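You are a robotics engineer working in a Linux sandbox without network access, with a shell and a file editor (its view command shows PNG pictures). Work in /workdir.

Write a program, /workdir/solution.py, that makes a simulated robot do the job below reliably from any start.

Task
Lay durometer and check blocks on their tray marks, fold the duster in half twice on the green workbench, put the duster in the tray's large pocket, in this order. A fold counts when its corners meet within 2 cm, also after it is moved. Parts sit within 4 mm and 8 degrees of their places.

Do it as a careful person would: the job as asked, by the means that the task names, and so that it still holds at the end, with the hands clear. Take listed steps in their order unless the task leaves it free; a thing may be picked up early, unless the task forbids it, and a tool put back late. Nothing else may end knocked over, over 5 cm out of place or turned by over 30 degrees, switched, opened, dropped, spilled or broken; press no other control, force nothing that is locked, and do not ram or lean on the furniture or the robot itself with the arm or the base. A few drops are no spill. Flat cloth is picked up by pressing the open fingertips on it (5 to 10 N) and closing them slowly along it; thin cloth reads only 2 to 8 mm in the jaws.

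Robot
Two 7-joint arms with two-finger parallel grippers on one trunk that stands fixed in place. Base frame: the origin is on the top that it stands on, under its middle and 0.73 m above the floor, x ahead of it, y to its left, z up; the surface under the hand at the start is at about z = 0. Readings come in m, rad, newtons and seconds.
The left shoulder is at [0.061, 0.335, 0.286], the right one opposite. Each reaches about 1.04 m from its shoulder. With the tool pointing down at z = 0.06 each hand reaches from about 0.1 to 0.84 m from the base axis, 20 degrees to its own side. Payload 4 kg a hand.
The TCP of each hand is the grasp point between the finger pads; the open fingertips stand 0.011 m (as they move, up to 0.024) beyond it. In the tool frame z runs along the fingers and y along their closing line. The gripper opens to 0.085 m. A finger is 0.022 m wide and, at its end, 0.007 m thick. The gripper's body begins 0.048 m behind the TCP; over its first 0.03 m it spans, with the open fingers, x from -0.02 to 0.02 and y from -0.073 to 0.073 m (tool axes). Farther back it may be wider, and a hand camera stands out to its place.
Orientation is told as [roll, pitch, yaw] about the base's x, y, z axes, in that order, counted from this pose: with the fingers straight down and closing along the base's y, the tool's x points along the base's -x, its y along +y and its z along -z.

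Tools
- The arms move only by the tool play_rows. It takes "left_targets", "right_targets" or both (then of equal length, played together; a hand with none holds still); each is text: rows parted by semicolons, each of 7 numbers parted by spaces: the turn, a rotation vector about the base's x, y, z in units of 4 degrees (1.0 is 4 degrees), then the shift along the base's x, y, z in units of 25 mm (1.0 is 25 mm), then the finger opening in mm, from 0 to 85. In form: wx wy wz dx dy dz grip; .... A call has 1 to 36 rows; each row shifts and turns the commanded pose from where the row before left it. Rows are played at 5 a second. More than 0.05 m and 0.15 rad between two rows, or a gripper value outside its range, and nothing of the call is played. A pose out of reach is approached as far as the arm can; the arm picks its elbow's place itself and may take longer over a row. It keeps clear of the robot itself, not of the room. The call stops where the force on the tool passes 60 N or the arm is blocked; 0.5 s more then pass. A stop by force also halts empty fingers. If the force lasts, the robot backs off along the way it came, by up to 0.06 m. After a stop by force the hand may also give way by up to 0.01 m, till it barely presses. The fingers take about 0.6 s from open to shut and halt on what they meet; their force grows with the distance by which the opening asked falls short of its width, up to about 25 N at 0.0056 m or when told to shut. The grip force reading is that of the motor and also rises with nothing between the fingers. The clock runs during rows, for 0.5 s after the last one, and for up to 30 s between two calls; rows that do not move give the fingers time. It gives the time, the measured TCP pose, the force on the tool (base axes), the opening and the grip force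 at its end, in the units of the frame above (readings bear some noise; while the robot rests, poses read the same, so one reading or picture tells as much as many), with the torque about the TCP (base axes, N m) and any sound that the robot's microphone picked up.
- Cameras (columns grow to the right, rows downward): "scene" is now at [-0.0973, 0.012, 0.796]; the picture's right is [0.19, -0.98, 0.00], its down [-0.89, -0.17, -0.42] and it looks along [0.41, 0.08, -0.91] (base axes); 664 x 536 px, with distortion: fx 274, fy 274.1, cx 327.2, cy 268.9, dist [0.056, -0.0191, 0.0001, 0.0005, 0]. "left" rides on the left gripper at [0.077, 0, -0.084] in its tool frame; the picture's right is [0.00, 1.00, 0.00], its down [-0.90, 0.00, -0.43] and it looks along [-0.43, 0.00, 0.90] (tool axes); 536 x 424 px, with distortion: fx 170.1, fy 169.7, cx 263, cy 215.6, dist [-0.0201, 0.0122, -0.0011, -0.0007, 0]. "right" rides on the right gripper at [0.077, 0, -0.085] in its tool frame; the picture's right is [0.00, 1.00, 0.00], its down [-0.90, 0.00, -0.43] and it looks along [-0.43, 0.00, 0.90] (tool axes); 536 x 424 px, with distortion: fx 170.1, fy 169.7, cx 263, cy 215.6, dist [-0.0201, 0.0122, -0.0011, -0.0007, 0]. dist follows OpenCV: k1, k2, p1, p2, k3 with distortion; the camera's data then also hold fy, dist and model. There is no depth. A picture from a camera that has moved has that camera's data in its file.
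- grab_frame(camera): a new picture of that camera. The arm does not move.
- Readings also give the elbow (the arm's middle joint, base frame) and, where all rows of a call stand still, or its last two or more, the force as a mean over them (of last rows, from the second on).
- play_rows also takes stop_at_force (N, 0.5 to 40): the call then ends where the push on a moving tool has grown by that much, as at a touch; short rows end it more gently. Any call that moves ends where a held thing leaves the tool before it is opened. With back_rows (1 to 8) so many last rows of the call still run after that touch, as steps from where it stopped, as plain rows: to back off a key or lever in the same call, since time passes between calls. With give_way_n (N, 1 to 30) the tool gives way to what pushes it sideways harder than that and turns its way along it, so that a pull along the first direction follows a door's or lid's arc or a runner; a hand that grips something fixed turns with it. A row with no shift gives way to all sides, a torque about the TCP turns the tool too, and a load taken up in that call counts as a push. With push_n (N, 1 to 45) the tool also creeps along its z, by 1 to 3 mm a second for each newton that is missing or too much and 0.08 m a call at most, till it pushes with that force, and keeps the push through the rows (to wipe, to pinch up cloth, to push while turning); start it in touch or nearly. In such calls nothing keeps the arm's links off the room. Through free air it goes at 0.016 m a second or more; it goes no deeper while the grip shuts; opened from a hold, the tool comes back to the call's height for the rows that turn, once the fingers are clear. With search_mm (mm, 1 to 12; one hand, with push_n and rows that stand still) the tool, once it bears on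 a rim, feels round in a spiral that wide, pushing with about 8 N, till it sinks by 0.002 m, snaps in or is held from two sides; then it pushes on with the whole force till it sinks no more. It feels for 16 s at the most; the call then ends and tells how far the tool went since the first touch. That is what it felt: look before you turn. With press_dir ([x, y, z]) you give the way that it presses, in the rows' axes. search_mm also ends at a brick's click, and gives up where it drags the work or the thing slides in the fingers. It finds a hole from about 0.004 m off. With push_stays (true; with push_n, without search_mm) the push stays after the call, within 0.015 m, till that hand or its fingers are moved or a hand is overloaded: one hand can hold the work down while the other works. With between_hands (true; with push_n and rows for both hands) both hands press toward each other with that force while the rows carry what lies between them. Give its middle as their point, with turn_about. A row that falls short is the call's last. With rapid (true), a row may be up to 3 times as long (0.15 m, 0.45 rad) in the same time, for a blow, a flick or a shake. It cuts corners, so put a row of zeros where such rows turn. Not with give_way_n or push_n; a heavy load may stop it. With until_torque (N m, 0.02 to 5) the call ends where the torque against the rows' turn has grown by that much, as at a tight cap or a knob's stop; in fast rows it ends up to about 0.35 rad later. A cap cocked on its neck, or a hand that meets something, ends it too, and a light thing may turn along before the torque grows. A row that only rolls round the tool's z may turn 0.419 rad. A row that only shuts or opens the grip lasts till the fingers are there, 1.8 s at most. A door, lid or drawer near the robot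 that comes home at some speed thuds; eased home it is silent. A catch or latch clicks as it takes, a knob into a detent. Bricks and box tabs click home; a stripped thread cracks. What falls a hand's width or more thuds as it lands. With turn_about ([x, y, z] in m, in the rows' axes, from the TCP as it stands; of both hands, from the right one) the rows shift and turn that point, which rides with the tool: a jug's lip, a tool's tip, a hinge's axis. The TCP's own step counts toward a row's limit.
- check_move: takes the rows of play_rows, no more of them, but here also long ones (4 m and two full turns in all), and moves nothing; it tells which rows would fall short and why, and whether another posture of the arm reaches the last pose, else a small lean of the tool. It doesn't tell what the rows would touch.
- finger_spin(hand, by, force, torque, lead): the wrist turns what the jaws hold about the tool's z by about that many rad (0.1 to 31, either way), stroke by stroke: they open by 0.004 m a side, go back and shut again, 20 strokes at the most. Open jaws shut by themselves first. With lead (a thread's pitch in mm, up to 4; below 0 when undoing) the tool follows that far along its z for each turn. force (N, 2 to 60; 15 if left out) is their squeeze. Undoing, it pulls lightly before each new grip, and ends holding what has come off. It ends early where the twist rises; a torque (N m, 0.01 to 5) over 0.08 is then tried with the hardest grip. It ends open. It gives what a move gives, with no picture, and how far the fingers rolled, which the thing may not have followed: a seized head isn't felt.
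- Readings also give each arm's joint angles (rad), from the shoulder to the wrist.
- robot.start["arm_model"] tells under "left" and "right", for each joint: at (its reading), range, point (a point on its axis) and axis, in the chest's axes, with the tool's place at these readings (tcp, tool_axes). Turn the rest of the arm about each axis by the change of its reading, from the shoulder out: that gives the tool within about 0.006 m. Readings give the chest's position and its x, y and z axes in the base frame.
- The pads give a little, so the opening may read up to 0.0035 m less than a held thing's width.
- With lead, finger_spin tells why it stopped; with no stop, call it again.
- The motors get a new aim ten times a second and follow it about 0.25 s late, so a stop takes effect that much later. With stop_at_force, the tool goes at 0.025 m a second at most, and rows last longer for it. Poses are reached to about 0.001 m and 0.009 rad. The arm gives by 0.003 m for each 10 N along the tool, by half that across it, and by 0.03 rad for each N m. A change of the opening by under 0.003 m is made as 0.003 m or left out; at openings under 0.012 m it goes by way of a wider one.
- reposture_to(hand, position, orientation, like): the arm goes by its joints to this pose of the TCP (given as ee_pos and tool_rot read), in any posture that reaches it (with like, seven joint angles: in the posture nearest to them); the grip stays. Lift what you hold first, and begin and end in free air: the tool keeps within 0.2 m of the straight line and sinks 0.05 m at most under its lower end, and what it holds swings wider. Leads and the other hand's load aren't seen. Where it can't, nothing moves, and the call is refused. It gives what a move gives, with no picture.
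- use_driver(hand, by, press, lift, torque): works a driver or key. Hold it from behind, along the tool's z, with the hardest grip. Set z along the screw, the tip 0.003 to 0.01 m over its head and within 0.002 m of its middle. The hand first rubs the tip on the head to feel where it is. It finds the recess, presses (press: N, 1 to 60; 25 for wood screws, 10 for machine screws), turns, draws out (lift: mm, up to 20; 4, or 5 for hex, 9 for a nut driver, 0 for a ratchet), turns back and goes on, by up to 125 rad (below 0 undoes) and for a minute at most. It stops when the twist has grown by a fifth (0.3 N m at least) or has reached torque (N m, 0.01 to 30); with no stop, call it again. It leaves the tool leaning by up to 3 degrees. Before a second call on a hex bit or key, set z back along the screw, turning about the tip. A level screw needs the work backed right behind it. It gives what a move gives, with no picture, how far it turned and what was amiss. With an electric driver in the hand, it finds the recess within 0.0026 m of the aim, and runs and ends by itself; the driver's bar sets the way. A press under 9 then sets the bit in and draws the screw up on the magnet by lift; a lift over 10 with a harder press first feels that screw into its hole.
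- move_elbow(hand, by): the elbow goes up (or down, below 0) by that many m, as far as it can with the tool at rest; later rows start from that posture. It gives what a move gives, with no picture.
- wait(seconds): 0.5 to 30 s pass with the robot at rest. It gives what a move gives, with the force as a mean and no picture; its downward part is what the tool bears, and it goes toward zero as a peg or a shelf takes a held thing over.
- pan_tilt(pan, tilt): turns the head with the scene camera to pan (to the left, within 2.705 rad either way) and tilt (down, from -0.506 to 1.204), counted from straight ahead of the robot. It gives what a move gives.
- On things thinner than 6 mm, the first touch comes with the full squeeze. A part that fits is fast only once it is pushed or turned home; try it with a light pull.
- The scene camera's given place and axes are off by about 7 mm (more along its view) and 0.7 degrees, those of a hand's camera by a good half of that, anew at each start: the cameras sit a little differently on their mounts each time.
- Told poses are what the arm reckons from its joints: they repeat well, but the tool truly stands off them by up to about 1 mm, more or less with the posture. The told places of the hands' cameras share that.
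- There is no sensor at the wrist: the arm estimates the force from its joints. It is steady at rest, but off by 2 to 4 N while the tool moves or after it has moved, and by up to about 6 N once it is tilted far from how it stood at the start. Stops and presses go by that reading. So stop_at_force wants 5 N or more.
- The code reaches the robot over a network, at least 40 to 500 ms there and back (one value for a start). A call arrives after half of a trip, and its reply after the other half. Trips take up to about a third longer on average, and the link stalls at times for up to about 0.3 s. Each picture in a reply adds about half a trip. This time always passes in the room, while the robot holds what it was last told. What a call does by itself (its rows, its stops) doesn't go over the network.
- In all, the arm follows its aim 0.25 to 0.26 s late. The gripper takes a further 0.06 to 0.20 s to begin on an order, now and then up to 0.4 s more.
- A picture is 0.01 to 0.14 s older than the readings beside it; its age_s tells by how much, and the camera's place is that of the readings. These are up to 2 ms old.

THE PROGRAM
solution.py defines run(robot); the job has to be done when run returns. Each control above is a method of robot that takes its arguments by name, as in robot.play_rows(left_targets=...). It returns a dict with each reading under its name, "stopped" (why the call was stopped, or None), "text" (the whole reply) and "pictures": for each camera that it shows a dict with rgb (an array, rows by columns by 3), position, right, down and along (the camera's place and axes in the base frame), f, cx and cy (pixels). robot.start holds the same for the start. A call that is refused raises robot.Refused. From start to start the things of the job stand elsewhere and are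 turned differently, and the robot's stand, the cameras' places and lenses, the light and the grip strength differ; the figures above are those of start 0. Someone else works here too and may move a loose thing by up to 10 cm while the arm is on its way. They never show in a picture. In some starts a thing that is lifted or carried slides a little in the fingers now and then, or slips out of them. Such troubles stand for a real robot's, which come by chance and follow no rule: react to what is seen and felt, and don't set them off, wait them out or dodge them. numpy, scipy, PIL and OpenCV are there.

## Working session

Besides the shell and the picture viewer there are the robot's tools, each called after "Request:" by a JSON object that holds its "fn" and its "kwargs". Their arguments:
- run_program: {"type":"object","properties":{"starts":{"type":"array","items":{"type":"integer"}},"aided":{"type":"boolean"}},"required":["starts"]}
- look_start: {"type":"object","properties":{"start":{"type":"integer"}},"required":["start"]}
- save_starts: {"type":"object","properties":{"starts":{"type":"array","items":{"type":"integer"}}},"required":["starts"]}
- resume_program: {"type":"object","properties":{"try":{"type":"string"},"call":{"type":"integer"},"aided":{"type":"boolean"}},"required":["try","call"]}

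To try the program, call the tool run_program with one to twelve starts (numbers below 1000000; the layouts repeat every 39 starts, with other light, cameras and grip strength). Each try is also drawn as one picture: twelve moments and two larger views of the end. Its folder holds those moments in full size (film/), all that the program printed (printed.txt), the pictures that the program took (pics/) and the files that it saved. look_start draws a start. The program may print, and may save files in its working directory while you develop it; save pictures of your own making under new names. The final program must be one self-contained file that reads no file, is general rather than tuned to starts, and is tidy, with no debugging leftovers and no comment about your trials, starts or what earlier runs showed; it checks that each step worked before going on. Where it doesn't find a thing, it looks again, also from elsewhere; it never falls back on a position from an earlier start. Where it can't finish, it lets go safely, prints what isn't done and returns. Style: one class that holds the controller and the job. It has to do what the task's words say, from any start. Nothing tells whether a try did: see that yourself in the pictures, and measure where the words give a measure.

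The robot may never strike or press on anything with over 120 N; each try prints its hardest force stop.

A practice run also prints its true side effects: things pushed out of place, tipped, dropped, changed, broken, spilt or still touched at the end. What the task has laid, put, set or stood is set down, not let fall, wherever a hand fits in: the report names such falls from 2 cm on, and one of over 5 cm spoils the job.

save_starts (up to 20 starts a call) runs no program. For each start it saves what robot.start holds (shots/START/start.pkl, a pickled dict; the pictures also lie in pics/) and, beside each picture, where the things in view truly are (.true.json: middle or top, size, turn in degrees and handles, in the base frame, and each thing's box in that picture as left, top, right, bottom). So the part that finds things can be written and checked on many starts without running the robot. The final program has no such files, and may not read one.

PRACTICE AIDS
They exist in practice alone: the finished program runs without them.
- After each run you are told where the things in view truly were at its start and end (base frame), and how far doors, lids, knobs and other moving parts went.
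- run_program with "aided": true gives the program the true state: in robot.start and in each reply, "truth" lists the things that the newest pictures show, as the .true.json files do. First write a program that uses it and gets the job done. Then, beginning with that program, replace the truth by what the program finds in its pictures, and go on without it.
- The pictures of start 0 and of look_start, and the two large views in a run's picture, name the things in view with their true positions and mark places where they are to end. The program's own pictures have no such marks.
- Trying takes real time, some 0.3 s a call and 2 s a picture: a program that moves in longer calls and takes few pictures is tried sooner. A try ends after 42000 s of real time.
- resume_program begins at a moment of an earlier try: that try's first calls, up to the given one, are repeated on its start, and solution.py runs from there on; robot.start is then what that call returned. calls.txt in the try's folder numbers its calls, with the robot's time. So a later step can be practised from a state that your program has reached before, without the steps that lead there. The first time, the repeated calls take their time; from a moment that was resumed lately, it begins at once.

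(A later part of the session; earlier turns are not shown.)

```bash
cd /workdir; ls; ls src dev; wc -l src/*.py; cat src/a_head.py
```

```text
dev
pics
runs
shots
solution.py
src
start0
v
dev:
base.py
cl.py
cl.sh
crop.py
ds.py
e1.py
e10.py
e11.py
e12.py
e2.py
e3.py
e4.py
e5.py
e6.py
e7.py
e8.py
e9.py
ed.py
enh.py
fing.py
geo.py
hooks.py
jaw.py
lib.py
lv.py
lz.py
mk.sh
mock.py
mont.py
p1.py
pl.sh
src_041
src_042
src_043
src_044
src_045
t.py
t2.py
t_br.py
t_corner.py
t_corner2.py
t_edge.py
t_h2.py
t_heap.py
t_intray.py
t_lab.py
t_lop.py
t_over.py
t_pocket.py
t_sheet.py
t_size.py
t_tumb.py
t_wood.py
trace.py
u1.py
u2.py
u3.py
view.py
x1.py
x2.py
x3.py
x4.py
x5.py
zoom.py

src:
a_head.py
c_motion.py
d_vision.py
e_parts.py
f_cloth.py
g_unfold.py
h_fold.py
i_job.py
  298 src/a_head.py
  159 src/c_motion.py
  291 src/d_vision.py
  311 src/e_parts.py
  183 src/f_cloth.py
  144 src/g_unfold.py
   96 src/h_fold.py
   33 src/i_job.py
 1515 total
import math
from collections import namedtuple

import cv2
import numpy as np
from scipy.optimize import least_squares
from scipy.spatial.transform import Rotation

PI = math.pi
HANDS = ("left", "right")
DOWN = np.diag([-1.0, 1.0, -1.0])
UP = np.array([0.0, 0.0, 1.0])
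LEVEL = np.zeros(2)

# The robot
SHOULDER = {"left": np.array([0.061, 0.335, 0.286]), "right": np.array([0.061, -0.335, 0.286])}
POSTS = np.array([[0.0, 0.0], [0.061, 0.335], [0.061, -0.335]])
UPPER_ARM, FOREARM, TOOL = 0.421, 0.314, 0.31
FINGERTIP = np.array([0.011, 0.007])
CAMERA_OFFSET = 0.077
CRUISE, CARRY, STEEPEST = 0.11, 0.042, 0.87
PARKING = {"left": np.array([0.42, 0.44, 0.22]), "right": np.array([0.33, -0.60, 0.22])}

# The parts. Their own x runs along the label or from the dial to the foot; the jaws close across it.
# A block that has tumbled falls onto its next face once it is tipped by a certain angle.
Shape = namedtuple("Shape", "length width height grip_along grip_height radius tipping")
BLOCK = Shape(0.030, 0.030, 0.020, 0.0, 0.0095, 0.022, 0.0)
ON_SIDE, UPSIDE_DOWN = BLOCK._replace(length=0.020, height=0.030, tipping=0.87), BLOCK._replace(tipping=1.25)
SHAPES = {"durometer": Shape(0.103, 0.026, 0.024, 0.011, 0.004, 0.057, 0.0), "yellow": BLOCK, "red": BLOCK, "blue": BLOCK}
BLOCKS = ("yellow", "red", "blue")
DIAL_RADIUS, DIAL_OFFSET = 0.023, 0.0265

# The tray. Its x runs along the row of marks and its y from the marks to the pocket.
TRAY_HALF = np.array([0.125, 0.155])
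POCKET_FLOOR, RECESS_FLOOR, FOAM, RIM = 0.008, 0.011, 0.017, 0.03
MARKS = {"durometer": (-0.055, -0.107), "yellow": (0.020, -0.107), "red": (0.0585, -0.107), "blue": (0.097, -0.107)}
POCKET, POCKET_HALF = np.array([0.0, 0.043]), np.array([0.117, 0.104])

# The duster. It is held by a pleat, which the jaws gather from an opening (mm): NIP at a corner, TOP for the upper
# of two layers and PLEAT along a fold. Fingers that wipe it stand AJAR, since shut ones would catch it.
SIDE = 0.33
AJAR, TOP, NIP, PLEAT = 16.0, 40.0, 52.0, 59.0

# Ranges of hue, saturation and value in pictures balanced so that the bench has BENCH_RGB.
BENCH_RGB = np.array([0.53, 0.59, 0.43])
COLOURS = {
    "green": ((62, 115), (0.13, 0.50), (0.20, 2.0)),
    "orange": ((17, 37), (0.62, 1.0), (0.12, 2.0)),
    "yellow": ((40, 60), (0.55, 1.0), (0.22, 2.0)),
    "red": ((-15, 18), (0.50, 1.0), (0.12, 2.0)),
    "blue": ((190, 240), (0.25, 1.0), (0.10, 2.0)),
    "teal": ((124, 190), (0.15, 1.0), (0.10, 0.6)),
    "white": ((-60, 300), (0.0, 0.33), (0.55, 2.0)),
    "dark": ((-60, 300), (0.0, 1.0), (0.0, 0.40)),
}

View = namedtuple("View", "rgb place axes lens")
Plan = namedtuple("Plan", "grid rgb hsv seen step")
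Place = namedtuple("Place", "point angle base shape", defaults=[None])
Grasp = namedtuple("Grasp", "hand yaw pitch width final")
Hold = namedtuple("Hold", "hand name shape width pitch offset turn")
Corner = namedtuple("Corner", "tip inward angle blunt")
Pinch = namedtuple("Pinch", "anchor outward yaw opening")
Sheet = namedtuple("Sheet", "edge middle half angle corners")


def wrap(angle, period=2 * PI):
    return (angle + period / 2) % period - period / 2


def unit(vector):
    vector = np.asarray(vector, float)
    return vector / max(np.linalg.norm(vector), 1e-9)


def distance(a, b):
    return np.linalg.norm(np.asarray(a)[..., :2] - np.asarray(b)[..., :2], axis=-1)


def heading(vector):
    return math.atan2(vector[1], vector[0])


def towards(angle):
    return np.array([math.cos(angle), math.sin(angle)])


def normal(vector):
    return np.array([-vector[1], vector[0]])


def frame(angle):
    """Rows: the two level axes of something that is turned by this angle."""
    return np.array([towards(angle), normal(towards(angle))])


def at(point, z):
    return np.array([point[0], point[1], z])


def outside(points, corners):
    """About how far the points lie outside the convex hull of the corners; below 0 inside."""
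    corners = np.asarray(corners)
    hull = corners[cv2.convexHull(corners.astype(np.float32), returnPoints=False)[:, 0]]
    sides = np.roll(hull, -1, axis=0) - hull
    normals = np.stack([sides[:, 1], -sides[:, 0]], 1) / np.maximum(np.linalg.norm(sides, axis=1), 1e-9)[:, None]
    return (np.asarray(points)[..., :2] @ normals.T - (hull * normals).sum(1)).max(-1)


def rectangle(centre, half, angle):
    return centre + (np.array([[1, 1], [-1, 1], [-1, -1], [1, -1]]) * half) @ frame(angle)


def tip_depth(opening):
    """How far the fingertips stand beyond the TCP at this opening (mm)."""
    return 0.024 - 0.013 * (opening / 85.0) ** 2.3


def attitude(yaw, tilt):
    """Tool axes for a turn about the vertical followed by a lean (a level rotation vector)."""
    return (Rotation.from_rotvec([tilt[0], tilt[1], 0]) * Rotation.from_rotvec([0, 0, yaw])).as_matrix() @ DOWN


def way(position=None, yaw=None, grip=None, tilt=None):
    """A waypoint. What is left out stays as it is; the lean is then the least that reaches."""
    return position, yaw, grip, tilt


def project(view, points):
    """The pixels at which points of the base frame appear."""
    local = (points - view.place) @ view.axes.T
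    depth = np.maximum(local[..., 2], 1e-3)
    x, y = np.clip(local[..., 0] / depth, -2.5, 2.5), np.clip(local[..., 1] / depth, -2.5, 2.5)
    fx, fy, cx, cy, k1, k2, p1, p2, k3 = view.lens
    r2 = x * x + y * y
    radial = 1 + r2 * (k1 + r2 * (k2 + r2 * k3))
    pixels = np.stack([fx * (x * radial + 2 * p1 * x * y + p2 * (r2 + 2 * x * x)) + cx,
                       fy * (y * radial + 2 * p2 * x * y + p1 * (r2 + 2 * y * y)) + cy], -1)
    return np.where((r2 < 3.6)[..., None], pixels, -1.0)


def along_ray(view, points, z_from, z_to):
    """Where the lines of sight through points at one height pass another height."""
    return view.place[:2] + (points - view.place[:2]) * (view.place[2] - z_to) / (view.place[2] - z_from)


def plan_view(view, centre, half, z, step):
    """The picture redrawn as a map of the level plane at height z."""
    half = np.broadcast_to(half, 2)
    xs, ys = (centre[k] + np.arange(-half[k], half[k], step) for k in (0, 1))
    grid = np.stack(np.meshgrid(xs, ys, indexing="ij"), -1)
    pixels = project(view, np.dstack([grid, np.full(grid.shape[:2], z)])).astype(np.float32)
    rgb = cv2.remap(view.rgb, pixels, None, cv2.INTER_LINEAR)
    hsv = cv2.cvtColor(rgb, cv2.COLOR_RGB2HSV)
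    hsv[..., 0] = (hsv[..., 0] + 60) % 360 - 60
    seen = ((pixels > 1) & (pixels < np.array(view.rgb.shape[1::-1]) - 2)).all(-1)
    return Plan(grid, rgb, hsv, seen, step)


def coloured(plan, *colours):
    mask = np.zeros_like(plan.seen)
    for colour in colours:
        low, high = np.array(COLOURS[colour]).T
        mask |= ((plan.hsv >= low) & (plan.hsv <= high)).all(-1)
    return mask & plan.seen


def grown(plan, mask, by):
    """The mask widened by a length, or narrowed if that is below 0."""
    size = 2 * max(1, round(abs(by) / plan.step)) + 1
    kernel = cv2.getStructuringElement(cv2.MORPH_ELLIPSE, (size, size))
    return (cv2.dilate if by > 0 else cv2.erode)(mask.astype(np.uint8), kernel) > 0


def opened(plan, mask, by):
    return grown(plan, grown(plan, mask, -by), by)


def closed(plan, mask, by):
    return grown(plan, grown(plan, mask, by), -by)


def patches(plan, mask, least, most=np.inf):
    """The connected patches of a mask whose area lies between the limits, holes filled, largest first."""
    contours = cv2.findContours(mask.astype(np.uint8), cv2.RETR_EXTERNAL, cv2.CHAIN_APPROX_NONE)[0]
    areas = [(cv2.contourArea(contour) + len(contour) / 2) * plan.step ** 2 for contour in contours]
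    return [cv2.drawContours(np.zeros(mask.shape, np.uint8), contours, int(k), 1, -1) > 0
            for k in np.argsort(areas)[::-1] if least <= areas[k] <= most]


def contour(plan, patch):
    """The points along the patch's edge, in order."""
    longest = max(cv2.findContours(patch.astype(np.uint8), cv2.RETR_EXTERNAL, cv2.CHAIN_APPROX_NONE)[0], key=len)
    return plan.grid[longest[:, 0, 1], longest[:, 0, 0]]


def rim(plan, patch):
    return patch & ~grown(plan, patch, -plan.step)


def share_around(plan, patch, mask, near=0.003, far=0.010):
    """Which share of the patch's surroundings the mask covers."""
    return mask[grown(plan, patch, far) & ~grown(plan, patch, near)].mean()


def main_axis(points, weights=None):
    return np.linalg.eigh(np.cov(points.T, aweights=weights))[1][:, 1]


def share(edge):
    """Which share of the spread duster's area an outline encloses."""
    return cv2.contourArea(edge.astype(np.float32)) / SIDE ** 2


def sheet_of(edge):
    """The rectangle that fits an outline best. Its corners run from far left by near left to far right."""
    middle, sides, degrees = cv2.minAreaRect(edge.astype(np.float32))
    quarters = round(degrees / 90)
    fit = least_squares(lambda x: outside(edge, rectangle(x[:2], x[2:4], x[4])),
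                        [*middle, *np.roll(sides, quarters) / 2, math.radians(degrees - 90 * quarters)],
                        x_scale=[1, 1, 1, 1, 6], loss="cauchy", f_scale=0.002).x
    return framed(edge, fit[:2], fit[2:4], fit[4])


def framed(edge, middle, half, angle):
    return Sheet(edge, middle, half, angle, [Corner(tip, towards(angle + (2 * k - 3) * PI / 4), PI / 2, distance(edge, tip).min())
                                             for k, tip in enumerate(rectangle(middle, half, angle))])


def full_size(sheet):
    """The square that a nearly spread duster should fill, going by the better of its far corners."""
    k, half = 0 if sheet.corners[0].blunt < sheet.corners[3].blunt else 3, np.maximum(sheet.half, SIDE / 2 - 0.004)
    return framed(sheet.edge, sheet.corners[k].tip - rectangle(LEVEL, half, sheet.angle)[k], half, sheet.angle)


def corner_of(edge, guess, inward, reach=0.06):
    """The corner of an outline near the guess, with the angle of its flanks and how far the tip falls short of their crossing."""
    near = np.flatnonzero(distance(edge, guess) < reach)
    if len(near) == 0:
        return None
    for _ in range(3):
        index = near[(edge[near] @ inward).argmin()]
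        flanks = []
        for sense in (1, -1):
            run = np.roll(edge, -index, axis=0)[::sense]
            lengths = np.maximum.accumulate(distance(run, edge[index]))
            flank = run[(lengths > 0.022) & (lengths < 0.075)]
            if len(flank) < 5:
                return None
            axis = main_axis(flank)
            flanks.append((flank.mean(0), axis * np.sign(axis @ (flank.mean(0) - edge[index]))))
        (first, along_first), (second, along_second) = flanks
        inward = unit(along_first + along_second)
    tip = edge[near[edge[near] @ inward < edge[index] @ inward + 0.002]].mean(0)
    tip += inward * ((edge[index] - tip) @ inward)
    crossing = first + along_first * np.linalg.lstsq(np.array([along_first, -along_second]).T, second - first, rcond=None)[0][0]
    return Corner(tip, inward, math.acos(np.clip(along_first @ along_second, -1, 1)), distance(tip, crossing))


def sharp_corners(edge):
    """The square and pointed corners of an outline."""
    polygon = cv2.approxPolyDP(edge.astype(np.float32), 0.006, True)[:, 0]
    corners = []
    for before, point, after in zip(np.roll(polygon, 1, axis=0), polygon, np.roll(polygon, -1, axis=0)):
        inward = unit(unit(before - point) + unit(after - point))
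        corner = corner_of(edge, point, inward, 0.02) if inward @ (edge.mean(0) - point) > 0 else None
        if corner and is_sharp(corner, 2.0) and all(distance(corner.tip, other.tip) > 0.03 for other in corners):
            corners.append(corner)
    return corners


def is_sharp(corner, slack=1.0):
    return abs(corner.angle - PI / 2) < 0.2 * slack and corner.blunt < 0.007 * slack


def straight_sides(edge):
    """Pairs of corners with a straight edge between them, of which one is pointed, and that edge's length."""
    steps, sides = np.arange(0.01, SIDE, 0.01), []
    for corner in sharp_corners(edge):
        for sense in (1, -1):
            flank = towards(heading(corner.inward) + sense * corner.angle / 2)
            for reach in (0.14, 0.22):
                flank = unit(edge[distance(edge, corner.tip + reach * flank).argmin()] - corner.tip)
            gaps = distance((corner.tip + steps[:, None] * flank)[:, None], edge).min(1)
            length = steps[np.argmax(np.append(gaps[:-1] > 0.012, True))]
            inward, end = towards(heading(flank) - sense * 3 * PI / 4), corner.tip + SIDE * flank
            tip = edge[distance(edge, end).argmin()]
            sides.append((corner, Corner(tip, inward, PI / 2, distance(tip, end)), length))
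    return sides


class Setback(Exception):
    """A step did not work out as it should."""


TROUBLES = (Setback, ValueError, IndexError, cv2.error)
```

```bash
cd /workdir; cat src/c_motion.py src/d_vision.py
```

```text
class Job:
    def __init__(self, robot):
        self.robot = robot
        self.state = dict(robot.start)
        self.grip = {hand: min(85.0, 1000 * robot.start[hand + "_width"]) for hand in HANDS}
        self.aim = {}
        self.mounts = {camera: np.zeros(6) for camera in robot.start["pictures"]}
        self.gains = {camera: self.balance(camera, picture) for camera, picture in robot.start["pictures"].items()}
        self.calibrated = set()
        self.bench = self.far_edge = self.tray = self.heap = self.sight = self.hold = None
        self.places, self.finger_side = {}, {}

    # ------------------------------------------------------------------ arms

    def position(self, hand):
        return np.array(self.state[hand + "_ee_pos"])

    def width(self, hand):
        return self.state[hand + "_width"]

    def azimuth(self, hand, point):
        return heading(np.asarray(point)[:2] - SHOULDER[hand][:2])

    def radius(self, hand, point):
        return distance(point, SHOULDER[hand])

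    def pose(self, hand):
        """Position, yaw and lean. The yaw is unwrapped so that it follows the last joint."""
        turn = Rotation.from_euler("xyz", self.state[hand + "_tool_rot"]).as_matrix()
        tilt = unit(np.cross(UP, turn[:, 2])) * math.acos(min(1.0, turn[2, 2]))
        yaw = heading((Rotation.from_rotvec(-tilt).as_matrix() @ turn)[:, 0])
        position = self.position(hand)
        azimuth = self.azimuth(hand, position)
        forearm = heading(position + TOOL * turn[:, 2] - self.state[hand + "_elbow"])
        roll = self.state[hand + "_joint angles"][6]
        guess = PI + azimuth + wrap(forearm - azimuth) + (-roll if hand == "left" else roll)
        return np.array([*position, guess + wrap(yaw - guess), tilt[0], tilt[1]])

    def easy_yaw(self, hand, point):
        """The yaw at which the last joint is in the middle of its range."""
        return self.azimuth(hand, point) + PI + (-0.35 if hand == "left" else 0.35)

    def yaw_for(self, hand, point, yaw, period=PI):
        """Of the equivalent yaws, one well within the wrist's range and near the present one."""
        easy, now = self.easy_yaw(hand, point), self.pose(hand)[3]
        choices = [yaw + k * period for k in range(-8, 9)]
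        return min(choices, key=lambda y: abs(y - now) + 20 * max(0.0, abs(y - easy) - 2.15))

    def strain(self, hand, position, tilt):
        """How far the wrist is outside the range that the arm reaches with ease, 0 inside."""
        along = attitude(0.0, tilt)[:, 2]
        wrist = np.asarray(position) - TOOL * along - SHOULDER[hand]
        level, span = math.hypot(wrist[0], wrist[1]), np.linalg.norm(wrist)
        bend = (span ** 2 + FOREARM ** 2 - UPPER_ARM ** 2) / (2 * span * FOREARM)
        slope = math.atan2(wrist[2], level) - math.acos(np.clip(bend, -1, 1))
        forearm = at(unit(wrist[:2]) * math.cos(slope), math.sin(slope))
        kink = math.acos(np.clip(forearm @ along, -1, 1))
        return max(0.0, 0.262 - span, span - 0.70, 0.2 * (kink - 1.85))

    def lean(self, hand, position, axis=None):
        """The least lean about the given level axis (else away from the shoulder) that reaches."""
        if axis is None:
            axis = -normal(towards(self.azimuth(hand, position)))
        tilts = [sign * angle * axis for angle in np.arange(0, 1.0, 0.02) for sign in (1, -1)]
        strains = []
        for tilt in tilts:
            strains.append(self.strain(hand, position[:3], tilt))
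            if strains[-1] == 0:
                break
        return tilts[int(np.argmin(strains))]

    def move(self, paths, step=0.045, turn=0.135, hold=0, pressing=False, **options):
        """Takes the hands through their waypoints together. True if they came to the last ones.

        A hand that presses on something lags its aim, so its rows count from that aim.
        """
        paths = {hand: path if isinstance(path, list) else [path] for hand, path in paths.items()}
        aim = {hand: self.aim[hand] if pressing else self.pose(hand) for hand in paths}
        rows = {hand: [] for hand in paths}
        for k in range(max(len(path) for path in paths.values())):
            goals, count = {}, 1
            for hand, path in paths.items():
                goal = aim[hand].copy()
                if k < len(path):
                    position, yaw, grip, tilt = path[k]
                    goal[:3] = goal[:3] if position is None else position
                    goal[3] = goal[3] if yaw is None else yaw
                    if tilt is not None or position is not None:
                        goal[4:] = self.lean(hand, goal) if tilt is None else tilt
                    self.grip[hand] = self.grip[hand] if grip is None else grip
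                goals[hand], change = goal, goal - aim[hand]
                length = step[k] if isinstance(step, list) else step
                count = max(count, math.ceil(np.linalg.norm(change[:3]) / length),
                            math.ceil(np.linalg.norm(change[3:]) / turn))
            for hand, goal in goals.items():
                poses = np.linspace(aim[hand], goal, count + 1)
                for a, b in zip(poses, poses[1:]):
                    spin = Rotation.from_matrix(attitude(b[3], b[4:]) @ attitude(a[3], a[4:]).T).as_rotvec()
                    rows[hand].append([*np.degrees(spin) / 4, *(b[:3] - a[:3]) / 0.025, self.grip[hand]])
                aim[hand] = goal
        for hand in rows:
            rows[hand] += [[0] * 6 + [self.grip[hand]]] * hold
        self.aim.update(aim)
        return self.play(rows, **options) and all(self.arrived(hand) for hand in paths)

    def play(self, rows, **options):
        for first in range(0, len(next(iter(rows.values()))), 36):
            targets = {hand + "_targets": ";".join(" ".join("%.4f" % v for v in row) for row in part[first:first + 36])
                       for hand, part in rows.items()}
            self.state.update(self.robot.play_rows(**targets, **options))
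            if self.state["stopped"]:
                return False
        return True

    def arrived(self, hand):
        miss = self.pose(hand) - self.aim[hand]
        return np.linalg.norm(miss[:3]) < 0.008 and np.abs(miss[3:]).max() < 0.06

    def line(self, hand, start, goal, yaw_from, yaw_to):
        """Positions and yaws along a straight line, on which the last joint turns evenly."""
        points = np.linspace(start, goal, math.ceil(distance(start, goal) / 0.09) + 2)[:, :3]
        twists = np.linspace(yaw_from - self.easy_yaw(hand, start), yaw_to - self.easy_yaw(hand, goal), len(points))
        return [(point, self.easy_yaw(hand, point) + twist) for point, twist in zip(points, twists)][1:]

    def travel(self, goals):
        """Takes empty hands to their waypoints, above everything that lies on the bench."""
        paths = {}
        for hand, (position, yaw, grip, tilt) in goals.items():
            now = self.pose(hand)
            floor = CRUISE if distance(now, position) > 0.12 else min(CRUISE, position[2])
            start, end = at(now, max(now[2], floor)), at(position, max(position[2], floor))
            stations = self.line(hand, start, end, now[3], now[3] if yaw is None else yaw)[:-1]
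            paths[hand] = [way(start, tilt=now[4:])] * int(start[2] > now[2] + 0.035)
            paths[hand] += [way(point, turn, grip) for point, turn in stations] + [way(position, yaw, grip, tilt)]
        arrived = not paths or self.move(paths, step=0.049, turn=0.145, hold=1)
        for hand in paths:
            if self.position(hand)[2] > 0.2:
                self.raise_elbow(hand)
        return arrived

    def raise_elbow(self, hand):
        """Restores the usual posture, elbow above the line to the hand, if the arm has drifted from it."""
        joints, position = self.state[hand + "_joint angles"], self.position(hand)
        if joints[1] < -0.2 or abs(joints[2]) > 1.1:
            azimuth = self.azimuth(hand, position)
            roll = (self.pose(hand)[3] - PI - azimuth) * (-1 if hand == "left" else 1)
            try:
                self.state.update(self.robot.reposture_to(hand=hand, position=position.tolist(), orientation=self.state[hand + "_tool_rot"],
                                                          like=[-azimuth, 0.4, 0.0, joints[3], 0.0, 1.0, roll]))
            except self.robot.Refused as refusal:
                print("the %s arm keeps its posture: %s" % (hand, refusal))

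    def twist(self, hand):
        return self.pose(hand)[3] - self.easy_yaw(hand, self.position(hand))

    def parking(self, *hands):
        """Waypoints out of the way, for those of the hands that are not there yet."""
        return {hand: way(PARKING[hand], self.easy_yaw(hand, PARKING[hand]) + np.clip(self.twist(hand), -1.5, 1.5))
                for hand in hands if np.linalg.norm(self.position(hand) - PARKING[hand]) > 0.02}

    # --------------------------------------------------------------- cameras

    def view(self, camera, picture, gain=1.0):
        """A picture with its camera's pose, corrected by what is known of the mount."""
        axes = Rotation.from_matrix([picture["right"], picture["down"], picture["along"]])
        mount = self.mounts[camera]
        lens = [picture["f"], picture.get("fy", picture["f"]), picture["cx"], picture["cy"], *picture.get("dist", [0] * 5)]
        return View((picture["rgb"] * (gain / 255)).astype(np.float32), picture["position"] + axes.inv().apply(mount[:3]),
                    (Rotation.from_rotvec(mount[3:]) * axes).as_matrix(), lens)

    def look(self, camera):
        return self.view(camera, self.robot.grab_frame(camera=camera)["pictures"][camera], self.gains[camera])

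    def balance(self, camera, picture):
        """The gains that give the bench its standard colour in this camera."""
        plan = plan_view(self.view(camera, picture), (0.3, 0.0), (0.2, 0.4), 0.0, 0.005)
        red, green, blue = np.moveaxis(plan.rgb, -1, 0)
        return BENCH_RGB / np.median(plan.rgb[(green > 0.93 * red) & (green > 1.12 * blue) & (green > 0.2)], axis=0)

    def viewpoint(self, hand, point, z, yaw=None, ahead=CAMERA_OFFSET):
        """A waypoint at height z from which the point lies so far beside the tool's axis, on the camera's side."""
        now, axis, options = self.pose(hand)[3], -normal(towards(self.azimuth(hand, point))), []
        for turn in self.easy_yaw(hand, point) + np.linspace(-2.2, 2.2, 15) if yaw is None else [yaw]:
            for lean in sorted(np.arange(-0.7, 0.71, 0.1), key=abs):
                axes = attitude(turn, lean * axis)
                beside = at(point, 0.0) - ahead * axes[:, 0]
                position = beside + axes[:, 2] * (z - beside[2]) / axes[2, 2]
                strain = self.strain(hand, position, lean * axis)
                options.append((100 * strain + abs(lean) + 0.1 * abs(turn - now), way(position, turn, None, lean * axis)))
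                if strain == 0:
                    break
        return min(options, key=lambda option: option[0])[1]

    def look_at(self, hand, point, z, yaw=None, ahead=CAMERA_OFFSET):
        """Takes a picture of the point with one hand, while the other makes room."""
        other = HANDS[hand == "left"]
        self.travel({hand: self.viewpoint(hand, point, z, yaw, ahead), **self.parking(other)})
        return self.look(hand)

    def calibrate(self, hand, point, z):
        """Finds how the hand's camera sits on its mount, from labels at height z seen from several sides."""
        easy, sightings = self.easy_yaw(hand, point), []
        stations = [(-1.9, 0.02, 0.10), (-0.9, 0.11, 0.08), (0.0, 0.02, 0.14), (0.9, 0.077, 0.08), (1.9, 0.05, 0.10)]
        for turn, ahead, height in stations[::1 if self.pose(hand)[3] < easy else -1]:
            view = self.look_at(hand, point, height, easy + turn, ahead)
            for colour in BLOCKS:
                label = self.label(view, colour, point, z, 0.055)
                if label is not None:
                    sightings.append((colour, view, view.axes @ (at(label, z) - view.place)))

        def misses(mount):
            hits = {}
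            for colour, view, ray in sightings:
                place = view.place + view.axes.T @ mount[:3]
                ray = view.axes.T @ Rotation.from_rotvec(mount[3:]).inv().apply(ray)
                hits.setdefault(colour, []).append(place[:2] + ray[:2] * (z - place[2]) / ray[2])
            return np.concatenate([(hit - np.mean(hit, axis=0)).ravel() for hit in hits.values()])

        if len(sightings) >= 4:
            doubt = np.array([0.003] * 3 + [0.005] * 3)
            fit = least_squares(lambda x: np.append(misses(x * doubt) / 0.0003, x), np.zeros(6), loss="soft_l1", f_scale=2)
            if np.median(np.abs(misses(fit.x * doubt))) < 0.0005:
                self.mounts[hand] += fit.x * doubt
                self.calibrated.add(hand)

    # ------------------------------------------------ finding parts and marks

    def spots(self, view, colour, near, z, reach):
        """The patches of a colour about a block's size, nearest first: each one's map, its outline and the ink of its lettering."""
        plan = plan_view(view, near, reach + 0.03, z, 0.001)
        found = patches(plan, closed(plan, opened(plan, coloured(plan, colour), 0.001), 0.005), 0.0003, 0.003)
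        for patch in sorted(found, key=lambda patch: distance(plan.grid[patch].mean(0), near)):
            middle = plan.grid[patch].mean(0)
            fine = plan_view(view, middle, 0.04, z, 0.0004)
            body = coloured(fine, colour) & (outside(fine.grid, plan.grid[patch]) < 0.003)
            body = opened(fine, body, 0.0005)
            if distance(middle, near) > reach or body.sum() < 1000:
                continue
            depth = -outside(fine.grid, fine.grid[rim(fine, body)])
            ground = np.median(fine.rgb[body], axis=0)
            pale = fine.rgb[..., ground.argmin()] / (fine.rgb[..., ground.argmax()] + 0.03)
            pale = (pale - np.median(pale[body])) * (depth > 0.0015)
            peak = np.percentile(pale[depth > 0.0015], 96)
            ink = np.clip(pale - 0.5 * peak, 0, peak / 2) if peak > 0.18 else None
            yield fine, fine.grid[rim(fine, depth > 0) & grown(fine, body, 0.001)], ink

    def lettered(self, view, colour, near, z, reach):
        return next((spot for spot in self.spots(view, colour, near, z, reach) if spot[2] is not None), None)

    def lettering(self, plan, ink):
        """The middle of a line of lettering and the line's direction."""
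        points, weights = plan.grid[ink > 0], ink[ink > 0]
        inside = np.ones(len(points), bool)
        for _ in range(3):
            middle, axis = np.average(points[inside], axis=0, weights=weights[inside]), main_axis(points[inside], weights[inside])
            inside = (np.abs((points - middle) @ frame(heading(axis)).T) < (0.016, 0.007)).all(1)
        return middle, heading(axis)

    def label(self, view, colour, near, z, reach):
        found = self.lettered(view, colour, near, z, reach)
        return self.lettering(found[0], found[2])[0] if found else None

    def fit_box(self, view, edge, z, guess):
        """The place of a box whose outline, mapped at height z, matches this one best, and by how much it misses."""
        def misses(x):
            corners = rectangle(x[:2], np.array(guess.shape[:2]) / 2, x[2])
            corners = [along_ray(view, corners, guess.base + height, z) for height in (0.0, guess.shape.height)]
            return np.append(outside(edge, np.vstack(corners)) - x[3], 3 * x[3])

        fit = least_squares(misses, [*guess.point, guess.angle, 0.0], x_scale=[1, 1, 50, 1], loss="cauchy", f_scale=0.0004)
        return guess._replace(point=fit.x[:2], angle=fit.x[2]), np.median(np.abs(fit.fun)), abs(fit.x[3])

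    def square(self, view, colour, near, base, shape, reach):
        """The place of a check block or of its mark, from its outline and lettering."""
        top = base + shape.height
        found = self.lettered(view, colour, near, top, reach)
        if found is None:
            return None
        plan, edge, ink = found
        guess = Place(*self.lettering(plan, ink), base, shape)
        (point, angle, _, _), miss, _ = self.fit_box(view, edge, top, guess)
        if miss > 0.001 or distance(point, guess.point) > 0.005:
            return None
        # In a label such as "40 A" the space lies just past the middle.
        along, across = np.moveaxis((plan.grid - point) @ frame(angle).T, -1, 0)
        before, after = (ink[(np.abs(along - place) < 0.0015) & (np.abs(across) < 0.007)].sum() for place in (-0.0023, 0.0023))
        return Place(point, angle if before > after else wrap(angle + PI), base, shape)

    def tumbled(self, view, colour, near, reach):
        """The place of a block that shows no lettering on top. Its angle is the one next to that of the place nearby."""
        z = near.base + BLOCK.height
        for _, edge, _ in self.spots(view, colour, near.point, z, reach):
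            fits = [self.fit_box(view, edge, z, Place(edge.mean(0), angle, near.base, shape))
                    for shape, count in ((ON_SIDE, 4), (UPSIDE_DOWN, 2)) for angle in np.arange(count) * PI / 4]
            place, miss, excess = min(fits, key=lambda fit: fit[1] + fit[2] / 4)
            if miss < 0.001 and excess < 0.0025:
                return place._replace(angle=near.angle + wrap(place.angle - near.angle, PI if place.shape is ON_SIDE else PI / 2))
        return None

    def disc(self, view, centre, z):
        """The middle of a pale disc of the dial's size about here, if there is one."""
        spokes = np.array([towards(angle) for angle in np.linspace(0, 2 * PI, 90, endpoint=False)])
        radii = DIAL_RADIUS + np.arange(-0.003, 0.003, 0.0001)
        for _ in range(2):
            points = centre + spokes[:, None] * radii[:, None]
            pixels = project(view, np.dstack([points, np.full(points.shape[:2], z)])).astype(np.float32)
            pale = cv2.remap(view.rgb, pixels, None, cv2.INTER_CUBIC).min(-1)
            edge = points[np.arange(len(spokes)), 5 + (pale[:, :-10] - pale[:, 10:]).argmax(1)]
            fit = least_squares(lambda x: distance(edge, x) - x[2], [*centre, DIAL_RADIUS], loss="cauchy", f_scale=0.0002)
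            centre = fit.x[:2]
        return centre if np.mean(np.abs(fit.fun) < 0.0005) > 0.55 else None

    def durometer(self, view, near, base, reach):
        """The durometer's place, from its dial and its neck."""
        top = base + SHAPES["durometer"].height
        plan = plan_view(view, near, reach + 0.08, top, 0.001)
        radii = np.hypot(*np.mgrid[-28:29, -28:29]) * plan.step
        face, ring = (radii < DIAL_RADIUS - 0.001) * 1.0, (np.abs(radii - DIAL_RADIUS - 0.003) < 0.002) * 1.0
        dial_like = cv2.filter2D(plan.rgb.min(-1), -1, face / face.sum() - ring / ring.sum())
        dial_like[distance(plan.grid, near) > reach + DIAL_OFFSET] = 0
        for _ in range(6):
            guess = plan.grid.reshape(-1, 2)[dial_like.argmax()]
            dial = self.disc(view, guess, top)
            axis = None if dial is None else self.neck(view, dial, base)
            if axis is not None:
                return Place(dial + DIAL_OFFSET * axis, heading(axis), base, SHAPES["durometer"])
            dial_like[distance(plan.grid, guess) < 0.015] = 0
        return None

    def neck(self, view, dial, base):
        """The direction in which a teal neck leaves the dial. Its side shows too, so it is mapped at half its height."""
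        plan = plan_view(view, dial, 0.07, base + 0.013, 0.001)
        ring = (np.abs(distance(plan.grid, dial) - 0.048) < 0.016) & plan.seen
        red, green, blue = plan.rgb[ring].T
        teal = np.clip((2 * green + blue - 3 * red) / (green + 0.1), -0.2, 0.4) - 0.4 * coloured(plan, "blue")[ring]
        axes, contrasts = np.array([towards(angle) for angle in np.arange(0, 2 * PI, 0.04)]), []
        for axis in axes:
            along, across = ((plan.grid[ring] - dial) @ np.array([axis, normal(axis)]).T).T
            bands = [teal[(np.abs(along - 0.046) < 0.011) & (np.abs(across - place) < half)]
                     for place, half in ((0.0, 0.013), (-0.021, 0.005), (0.021, 0.005))]
            means = [band.sum() / max(len(band), 1) for band in bands]
            contrasts.append(means[0] - max(means[1:]) if means[0] > 0.03 else 0.0)
        best = np.argmax(contrasts)
        weights = np.clip(np.array(contrasts) - 0.6 * contrasts[best], 0, None) * (axes @ axes[best] > 0.9)
        return unit(weights @ axes) if contrasts[best] > 0.07 else None

    def keyhole(self, view, near, reach):
        """The place of the durometer's mark, from the disc and neck of its pale outline."""
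        plan = plan_view(view, near, reach + 0.06, RECESS_FLOOR, 0.0007)
        for patch in patches(plan, coloured(plan, "white"), 0.0018, 0.004):
            depth = cv2.distanceTransform(patch.astype(np.uint8), cv2.DIST_L2, 5) * plan.step
            if abs(depth.max() - DIAL_RADIUS) > 0.003 or share_around(plan, patch, coloured(plan, "dark")) < 0.6:
                continue
            disc = self.disc(view, plan.grid.reshape(-1, 2)[depth.argmax()], RECESS_FLOOR)
            neck = [] if disc is None else plan.grid[patch & (np.abs(distance(plan.grid, disc) - 0.036) < 0.008)]
            if len(neck) > 300:
                axis = unit(neck.mean(0) - disc)
                return Place(disc + DIAL_OFFSET * axis, heading(axis), RECESS_FLOOR)
        return None

    def part(self, view, name, near, reach=0.12):
        if name == "durometer":
            return self.durometer(view, near.point, near.base, reach)
        upright = self.square(view, name, near.point, near.base, BLOCK, reach)
        reach = distance(upright.point, near.point) - 0.02 if upright else reach
        return reach > 0 and self.tumbled(view, name, near, reach) or upright

    def mark(self, view, name, near, reach=0.12):
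        if name == "durometer":
            return self.keyhole(view, near, reach)
        return self.square(view, name, near, RECESS_FLOOR, BLOCK._replace(height=0.0), reach)

    # ------------------------------------------------------------- overview

    def overview(self, view, z=0.01):
        return plan_view(view, (0.3, 0.0), (0.5, 0.85), z, 0.003)

    def bench_top(self, plan):
        red, green, blue = np.moveaxis(cv2.blur(plan.rgb, (3, 3)), -1, 0)
        return grown(plan, (green - red > 0.036) & (green - blue > 0.1) & (green > 0.42), -0.009)

    def find_bench(self, view):
        plan = self.overview(view, 0.0)
        points = plan.grid[np.any(patches(plan, self.bench_top(plan), 0.015), axis=0)]
        self.bench = rectangle((points.min(0) + points.max(0)) / 2, np.ptp(points, axis=0) / 2 + 0.012, 0.0)

    def find_far_edge(self, views):
        """How far ahead the bench ends, which the hands' cameras see better than the head's."""
        ends = []
        for view in views:
            plan = plan_view(view, (self.bench[:, 0].max(), self.bench[:, 1].mean()), (0.1, 0.45), 0.0, 0.003)
            for patch in patches(plan, self.bench_top(plan), 0.002):
                ends += list(np.where(patch, plan.grid[..., 0], 0).max(0)[patch.any(0)])
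        self.far_edge = np.median(ends) if ends else self.bench[:, 0].max() - 0.02

    def find_heap(self, view):
        """The outline of the duster, wherever it lies on the bench outside the tray."""
        plan = self.overview(view)
        cloth = coloured(plan, "orange") & (outside(plan.grid, self.bench) < 0.02)
        if self.tray:
            cloth &= outside(plan.grid, self.tray_outline()) > 0.015
        found = patches(plan, opened(plan, cloth, 0.003), 0.005)
        if found:
            self.heap = cv2.convexHull(plan.grid[found[0]].astype(np.float32))[:, 0].astype(float)
        return bool(found)

    def find_tray(self, view):
        """Finds the tray by its three coloured marks, which lie in a row on the dark foam."""
        plan = self.overview(view, RECESS_FLOOR)
        on_bench = outside(plan.grid, self.bench) < 0.02
        spots = [[plan.grid[patch].mean(0) for patch in patches(plan, coloured(plan, colour) & on_bench, 0.00008, 0.002)]
                 for colour in BLOCKS]
        span = distance(MARKS["yellow"], MARKS["blue"])
        rows = [(abs(distance(first, last) - span) + distance((first + last) / 2, middle), middle, last - first)
                for first in spots[0] for middle in spots[1] for last in spots[2]]
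        if not rows or min(row[0] for row in rows) > 0.016:
            return False
        _, middle, axis = min(rows, key=lambda row: row[0])
        self.note_mark("red", Place(middle, heading(axis), RECESS_FLOOR))
        return True

    def note_mark(self, name, mark):
        self.tray = Place(mark.point - MARKS[name] @ frame(mark.angle), mark.angle, 0.0)

    def in_tray(self, point):
        return self.tray.point + point @ frame(self.tray.angle)

    def tray_outline(self):
        return rectangle(self.tray.point, TRAY_HALF, self.tray.angle)

    def pocket_outline(self):
        return rectangle(self.in_tray(POCKET), POCKET_HALF, self.tray.angle)

    def support(self, point):
        """The height of what lies under a point: the bench, the pocket's floor or the foam with its recesses."""
        if outside(point, self.tray_outline()) > 0:
            return 0.0
        return POCKET_FLOOR if outside(point, self.pocket_outline()) < 0 else FOAM

    def candidates(self, view, name):
        """Where the part may lie, the likeliest place first."""
        plan = self.overview(view)
        mask = coloured(plan, name) if name in BLOCKS else coloured(plan, "teal") & ~grown(plan, coloured(plan, "blue"), 0.009)
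        mask &= outside(plan.grid, self.bench) < 0.01
        green, found = coloured(plan, "green"), []
        for patch in patches(plan, mask, 0.0001, 0.004):
            point, area = plan.grid[patch].mean(0), patch.sum() * plan.step ** 2
            if distance(point, self.in_tray(MARKS[name])) > 0.025:
                found.append((min(area / 0.0007, 1.0) * (0.15 + share_around(plan, patch, green, 0.006, 0.015)), point))
        return [point for score, point in sorted(found, key=lambda entry: -entry[0]) if score > 0.08]
```

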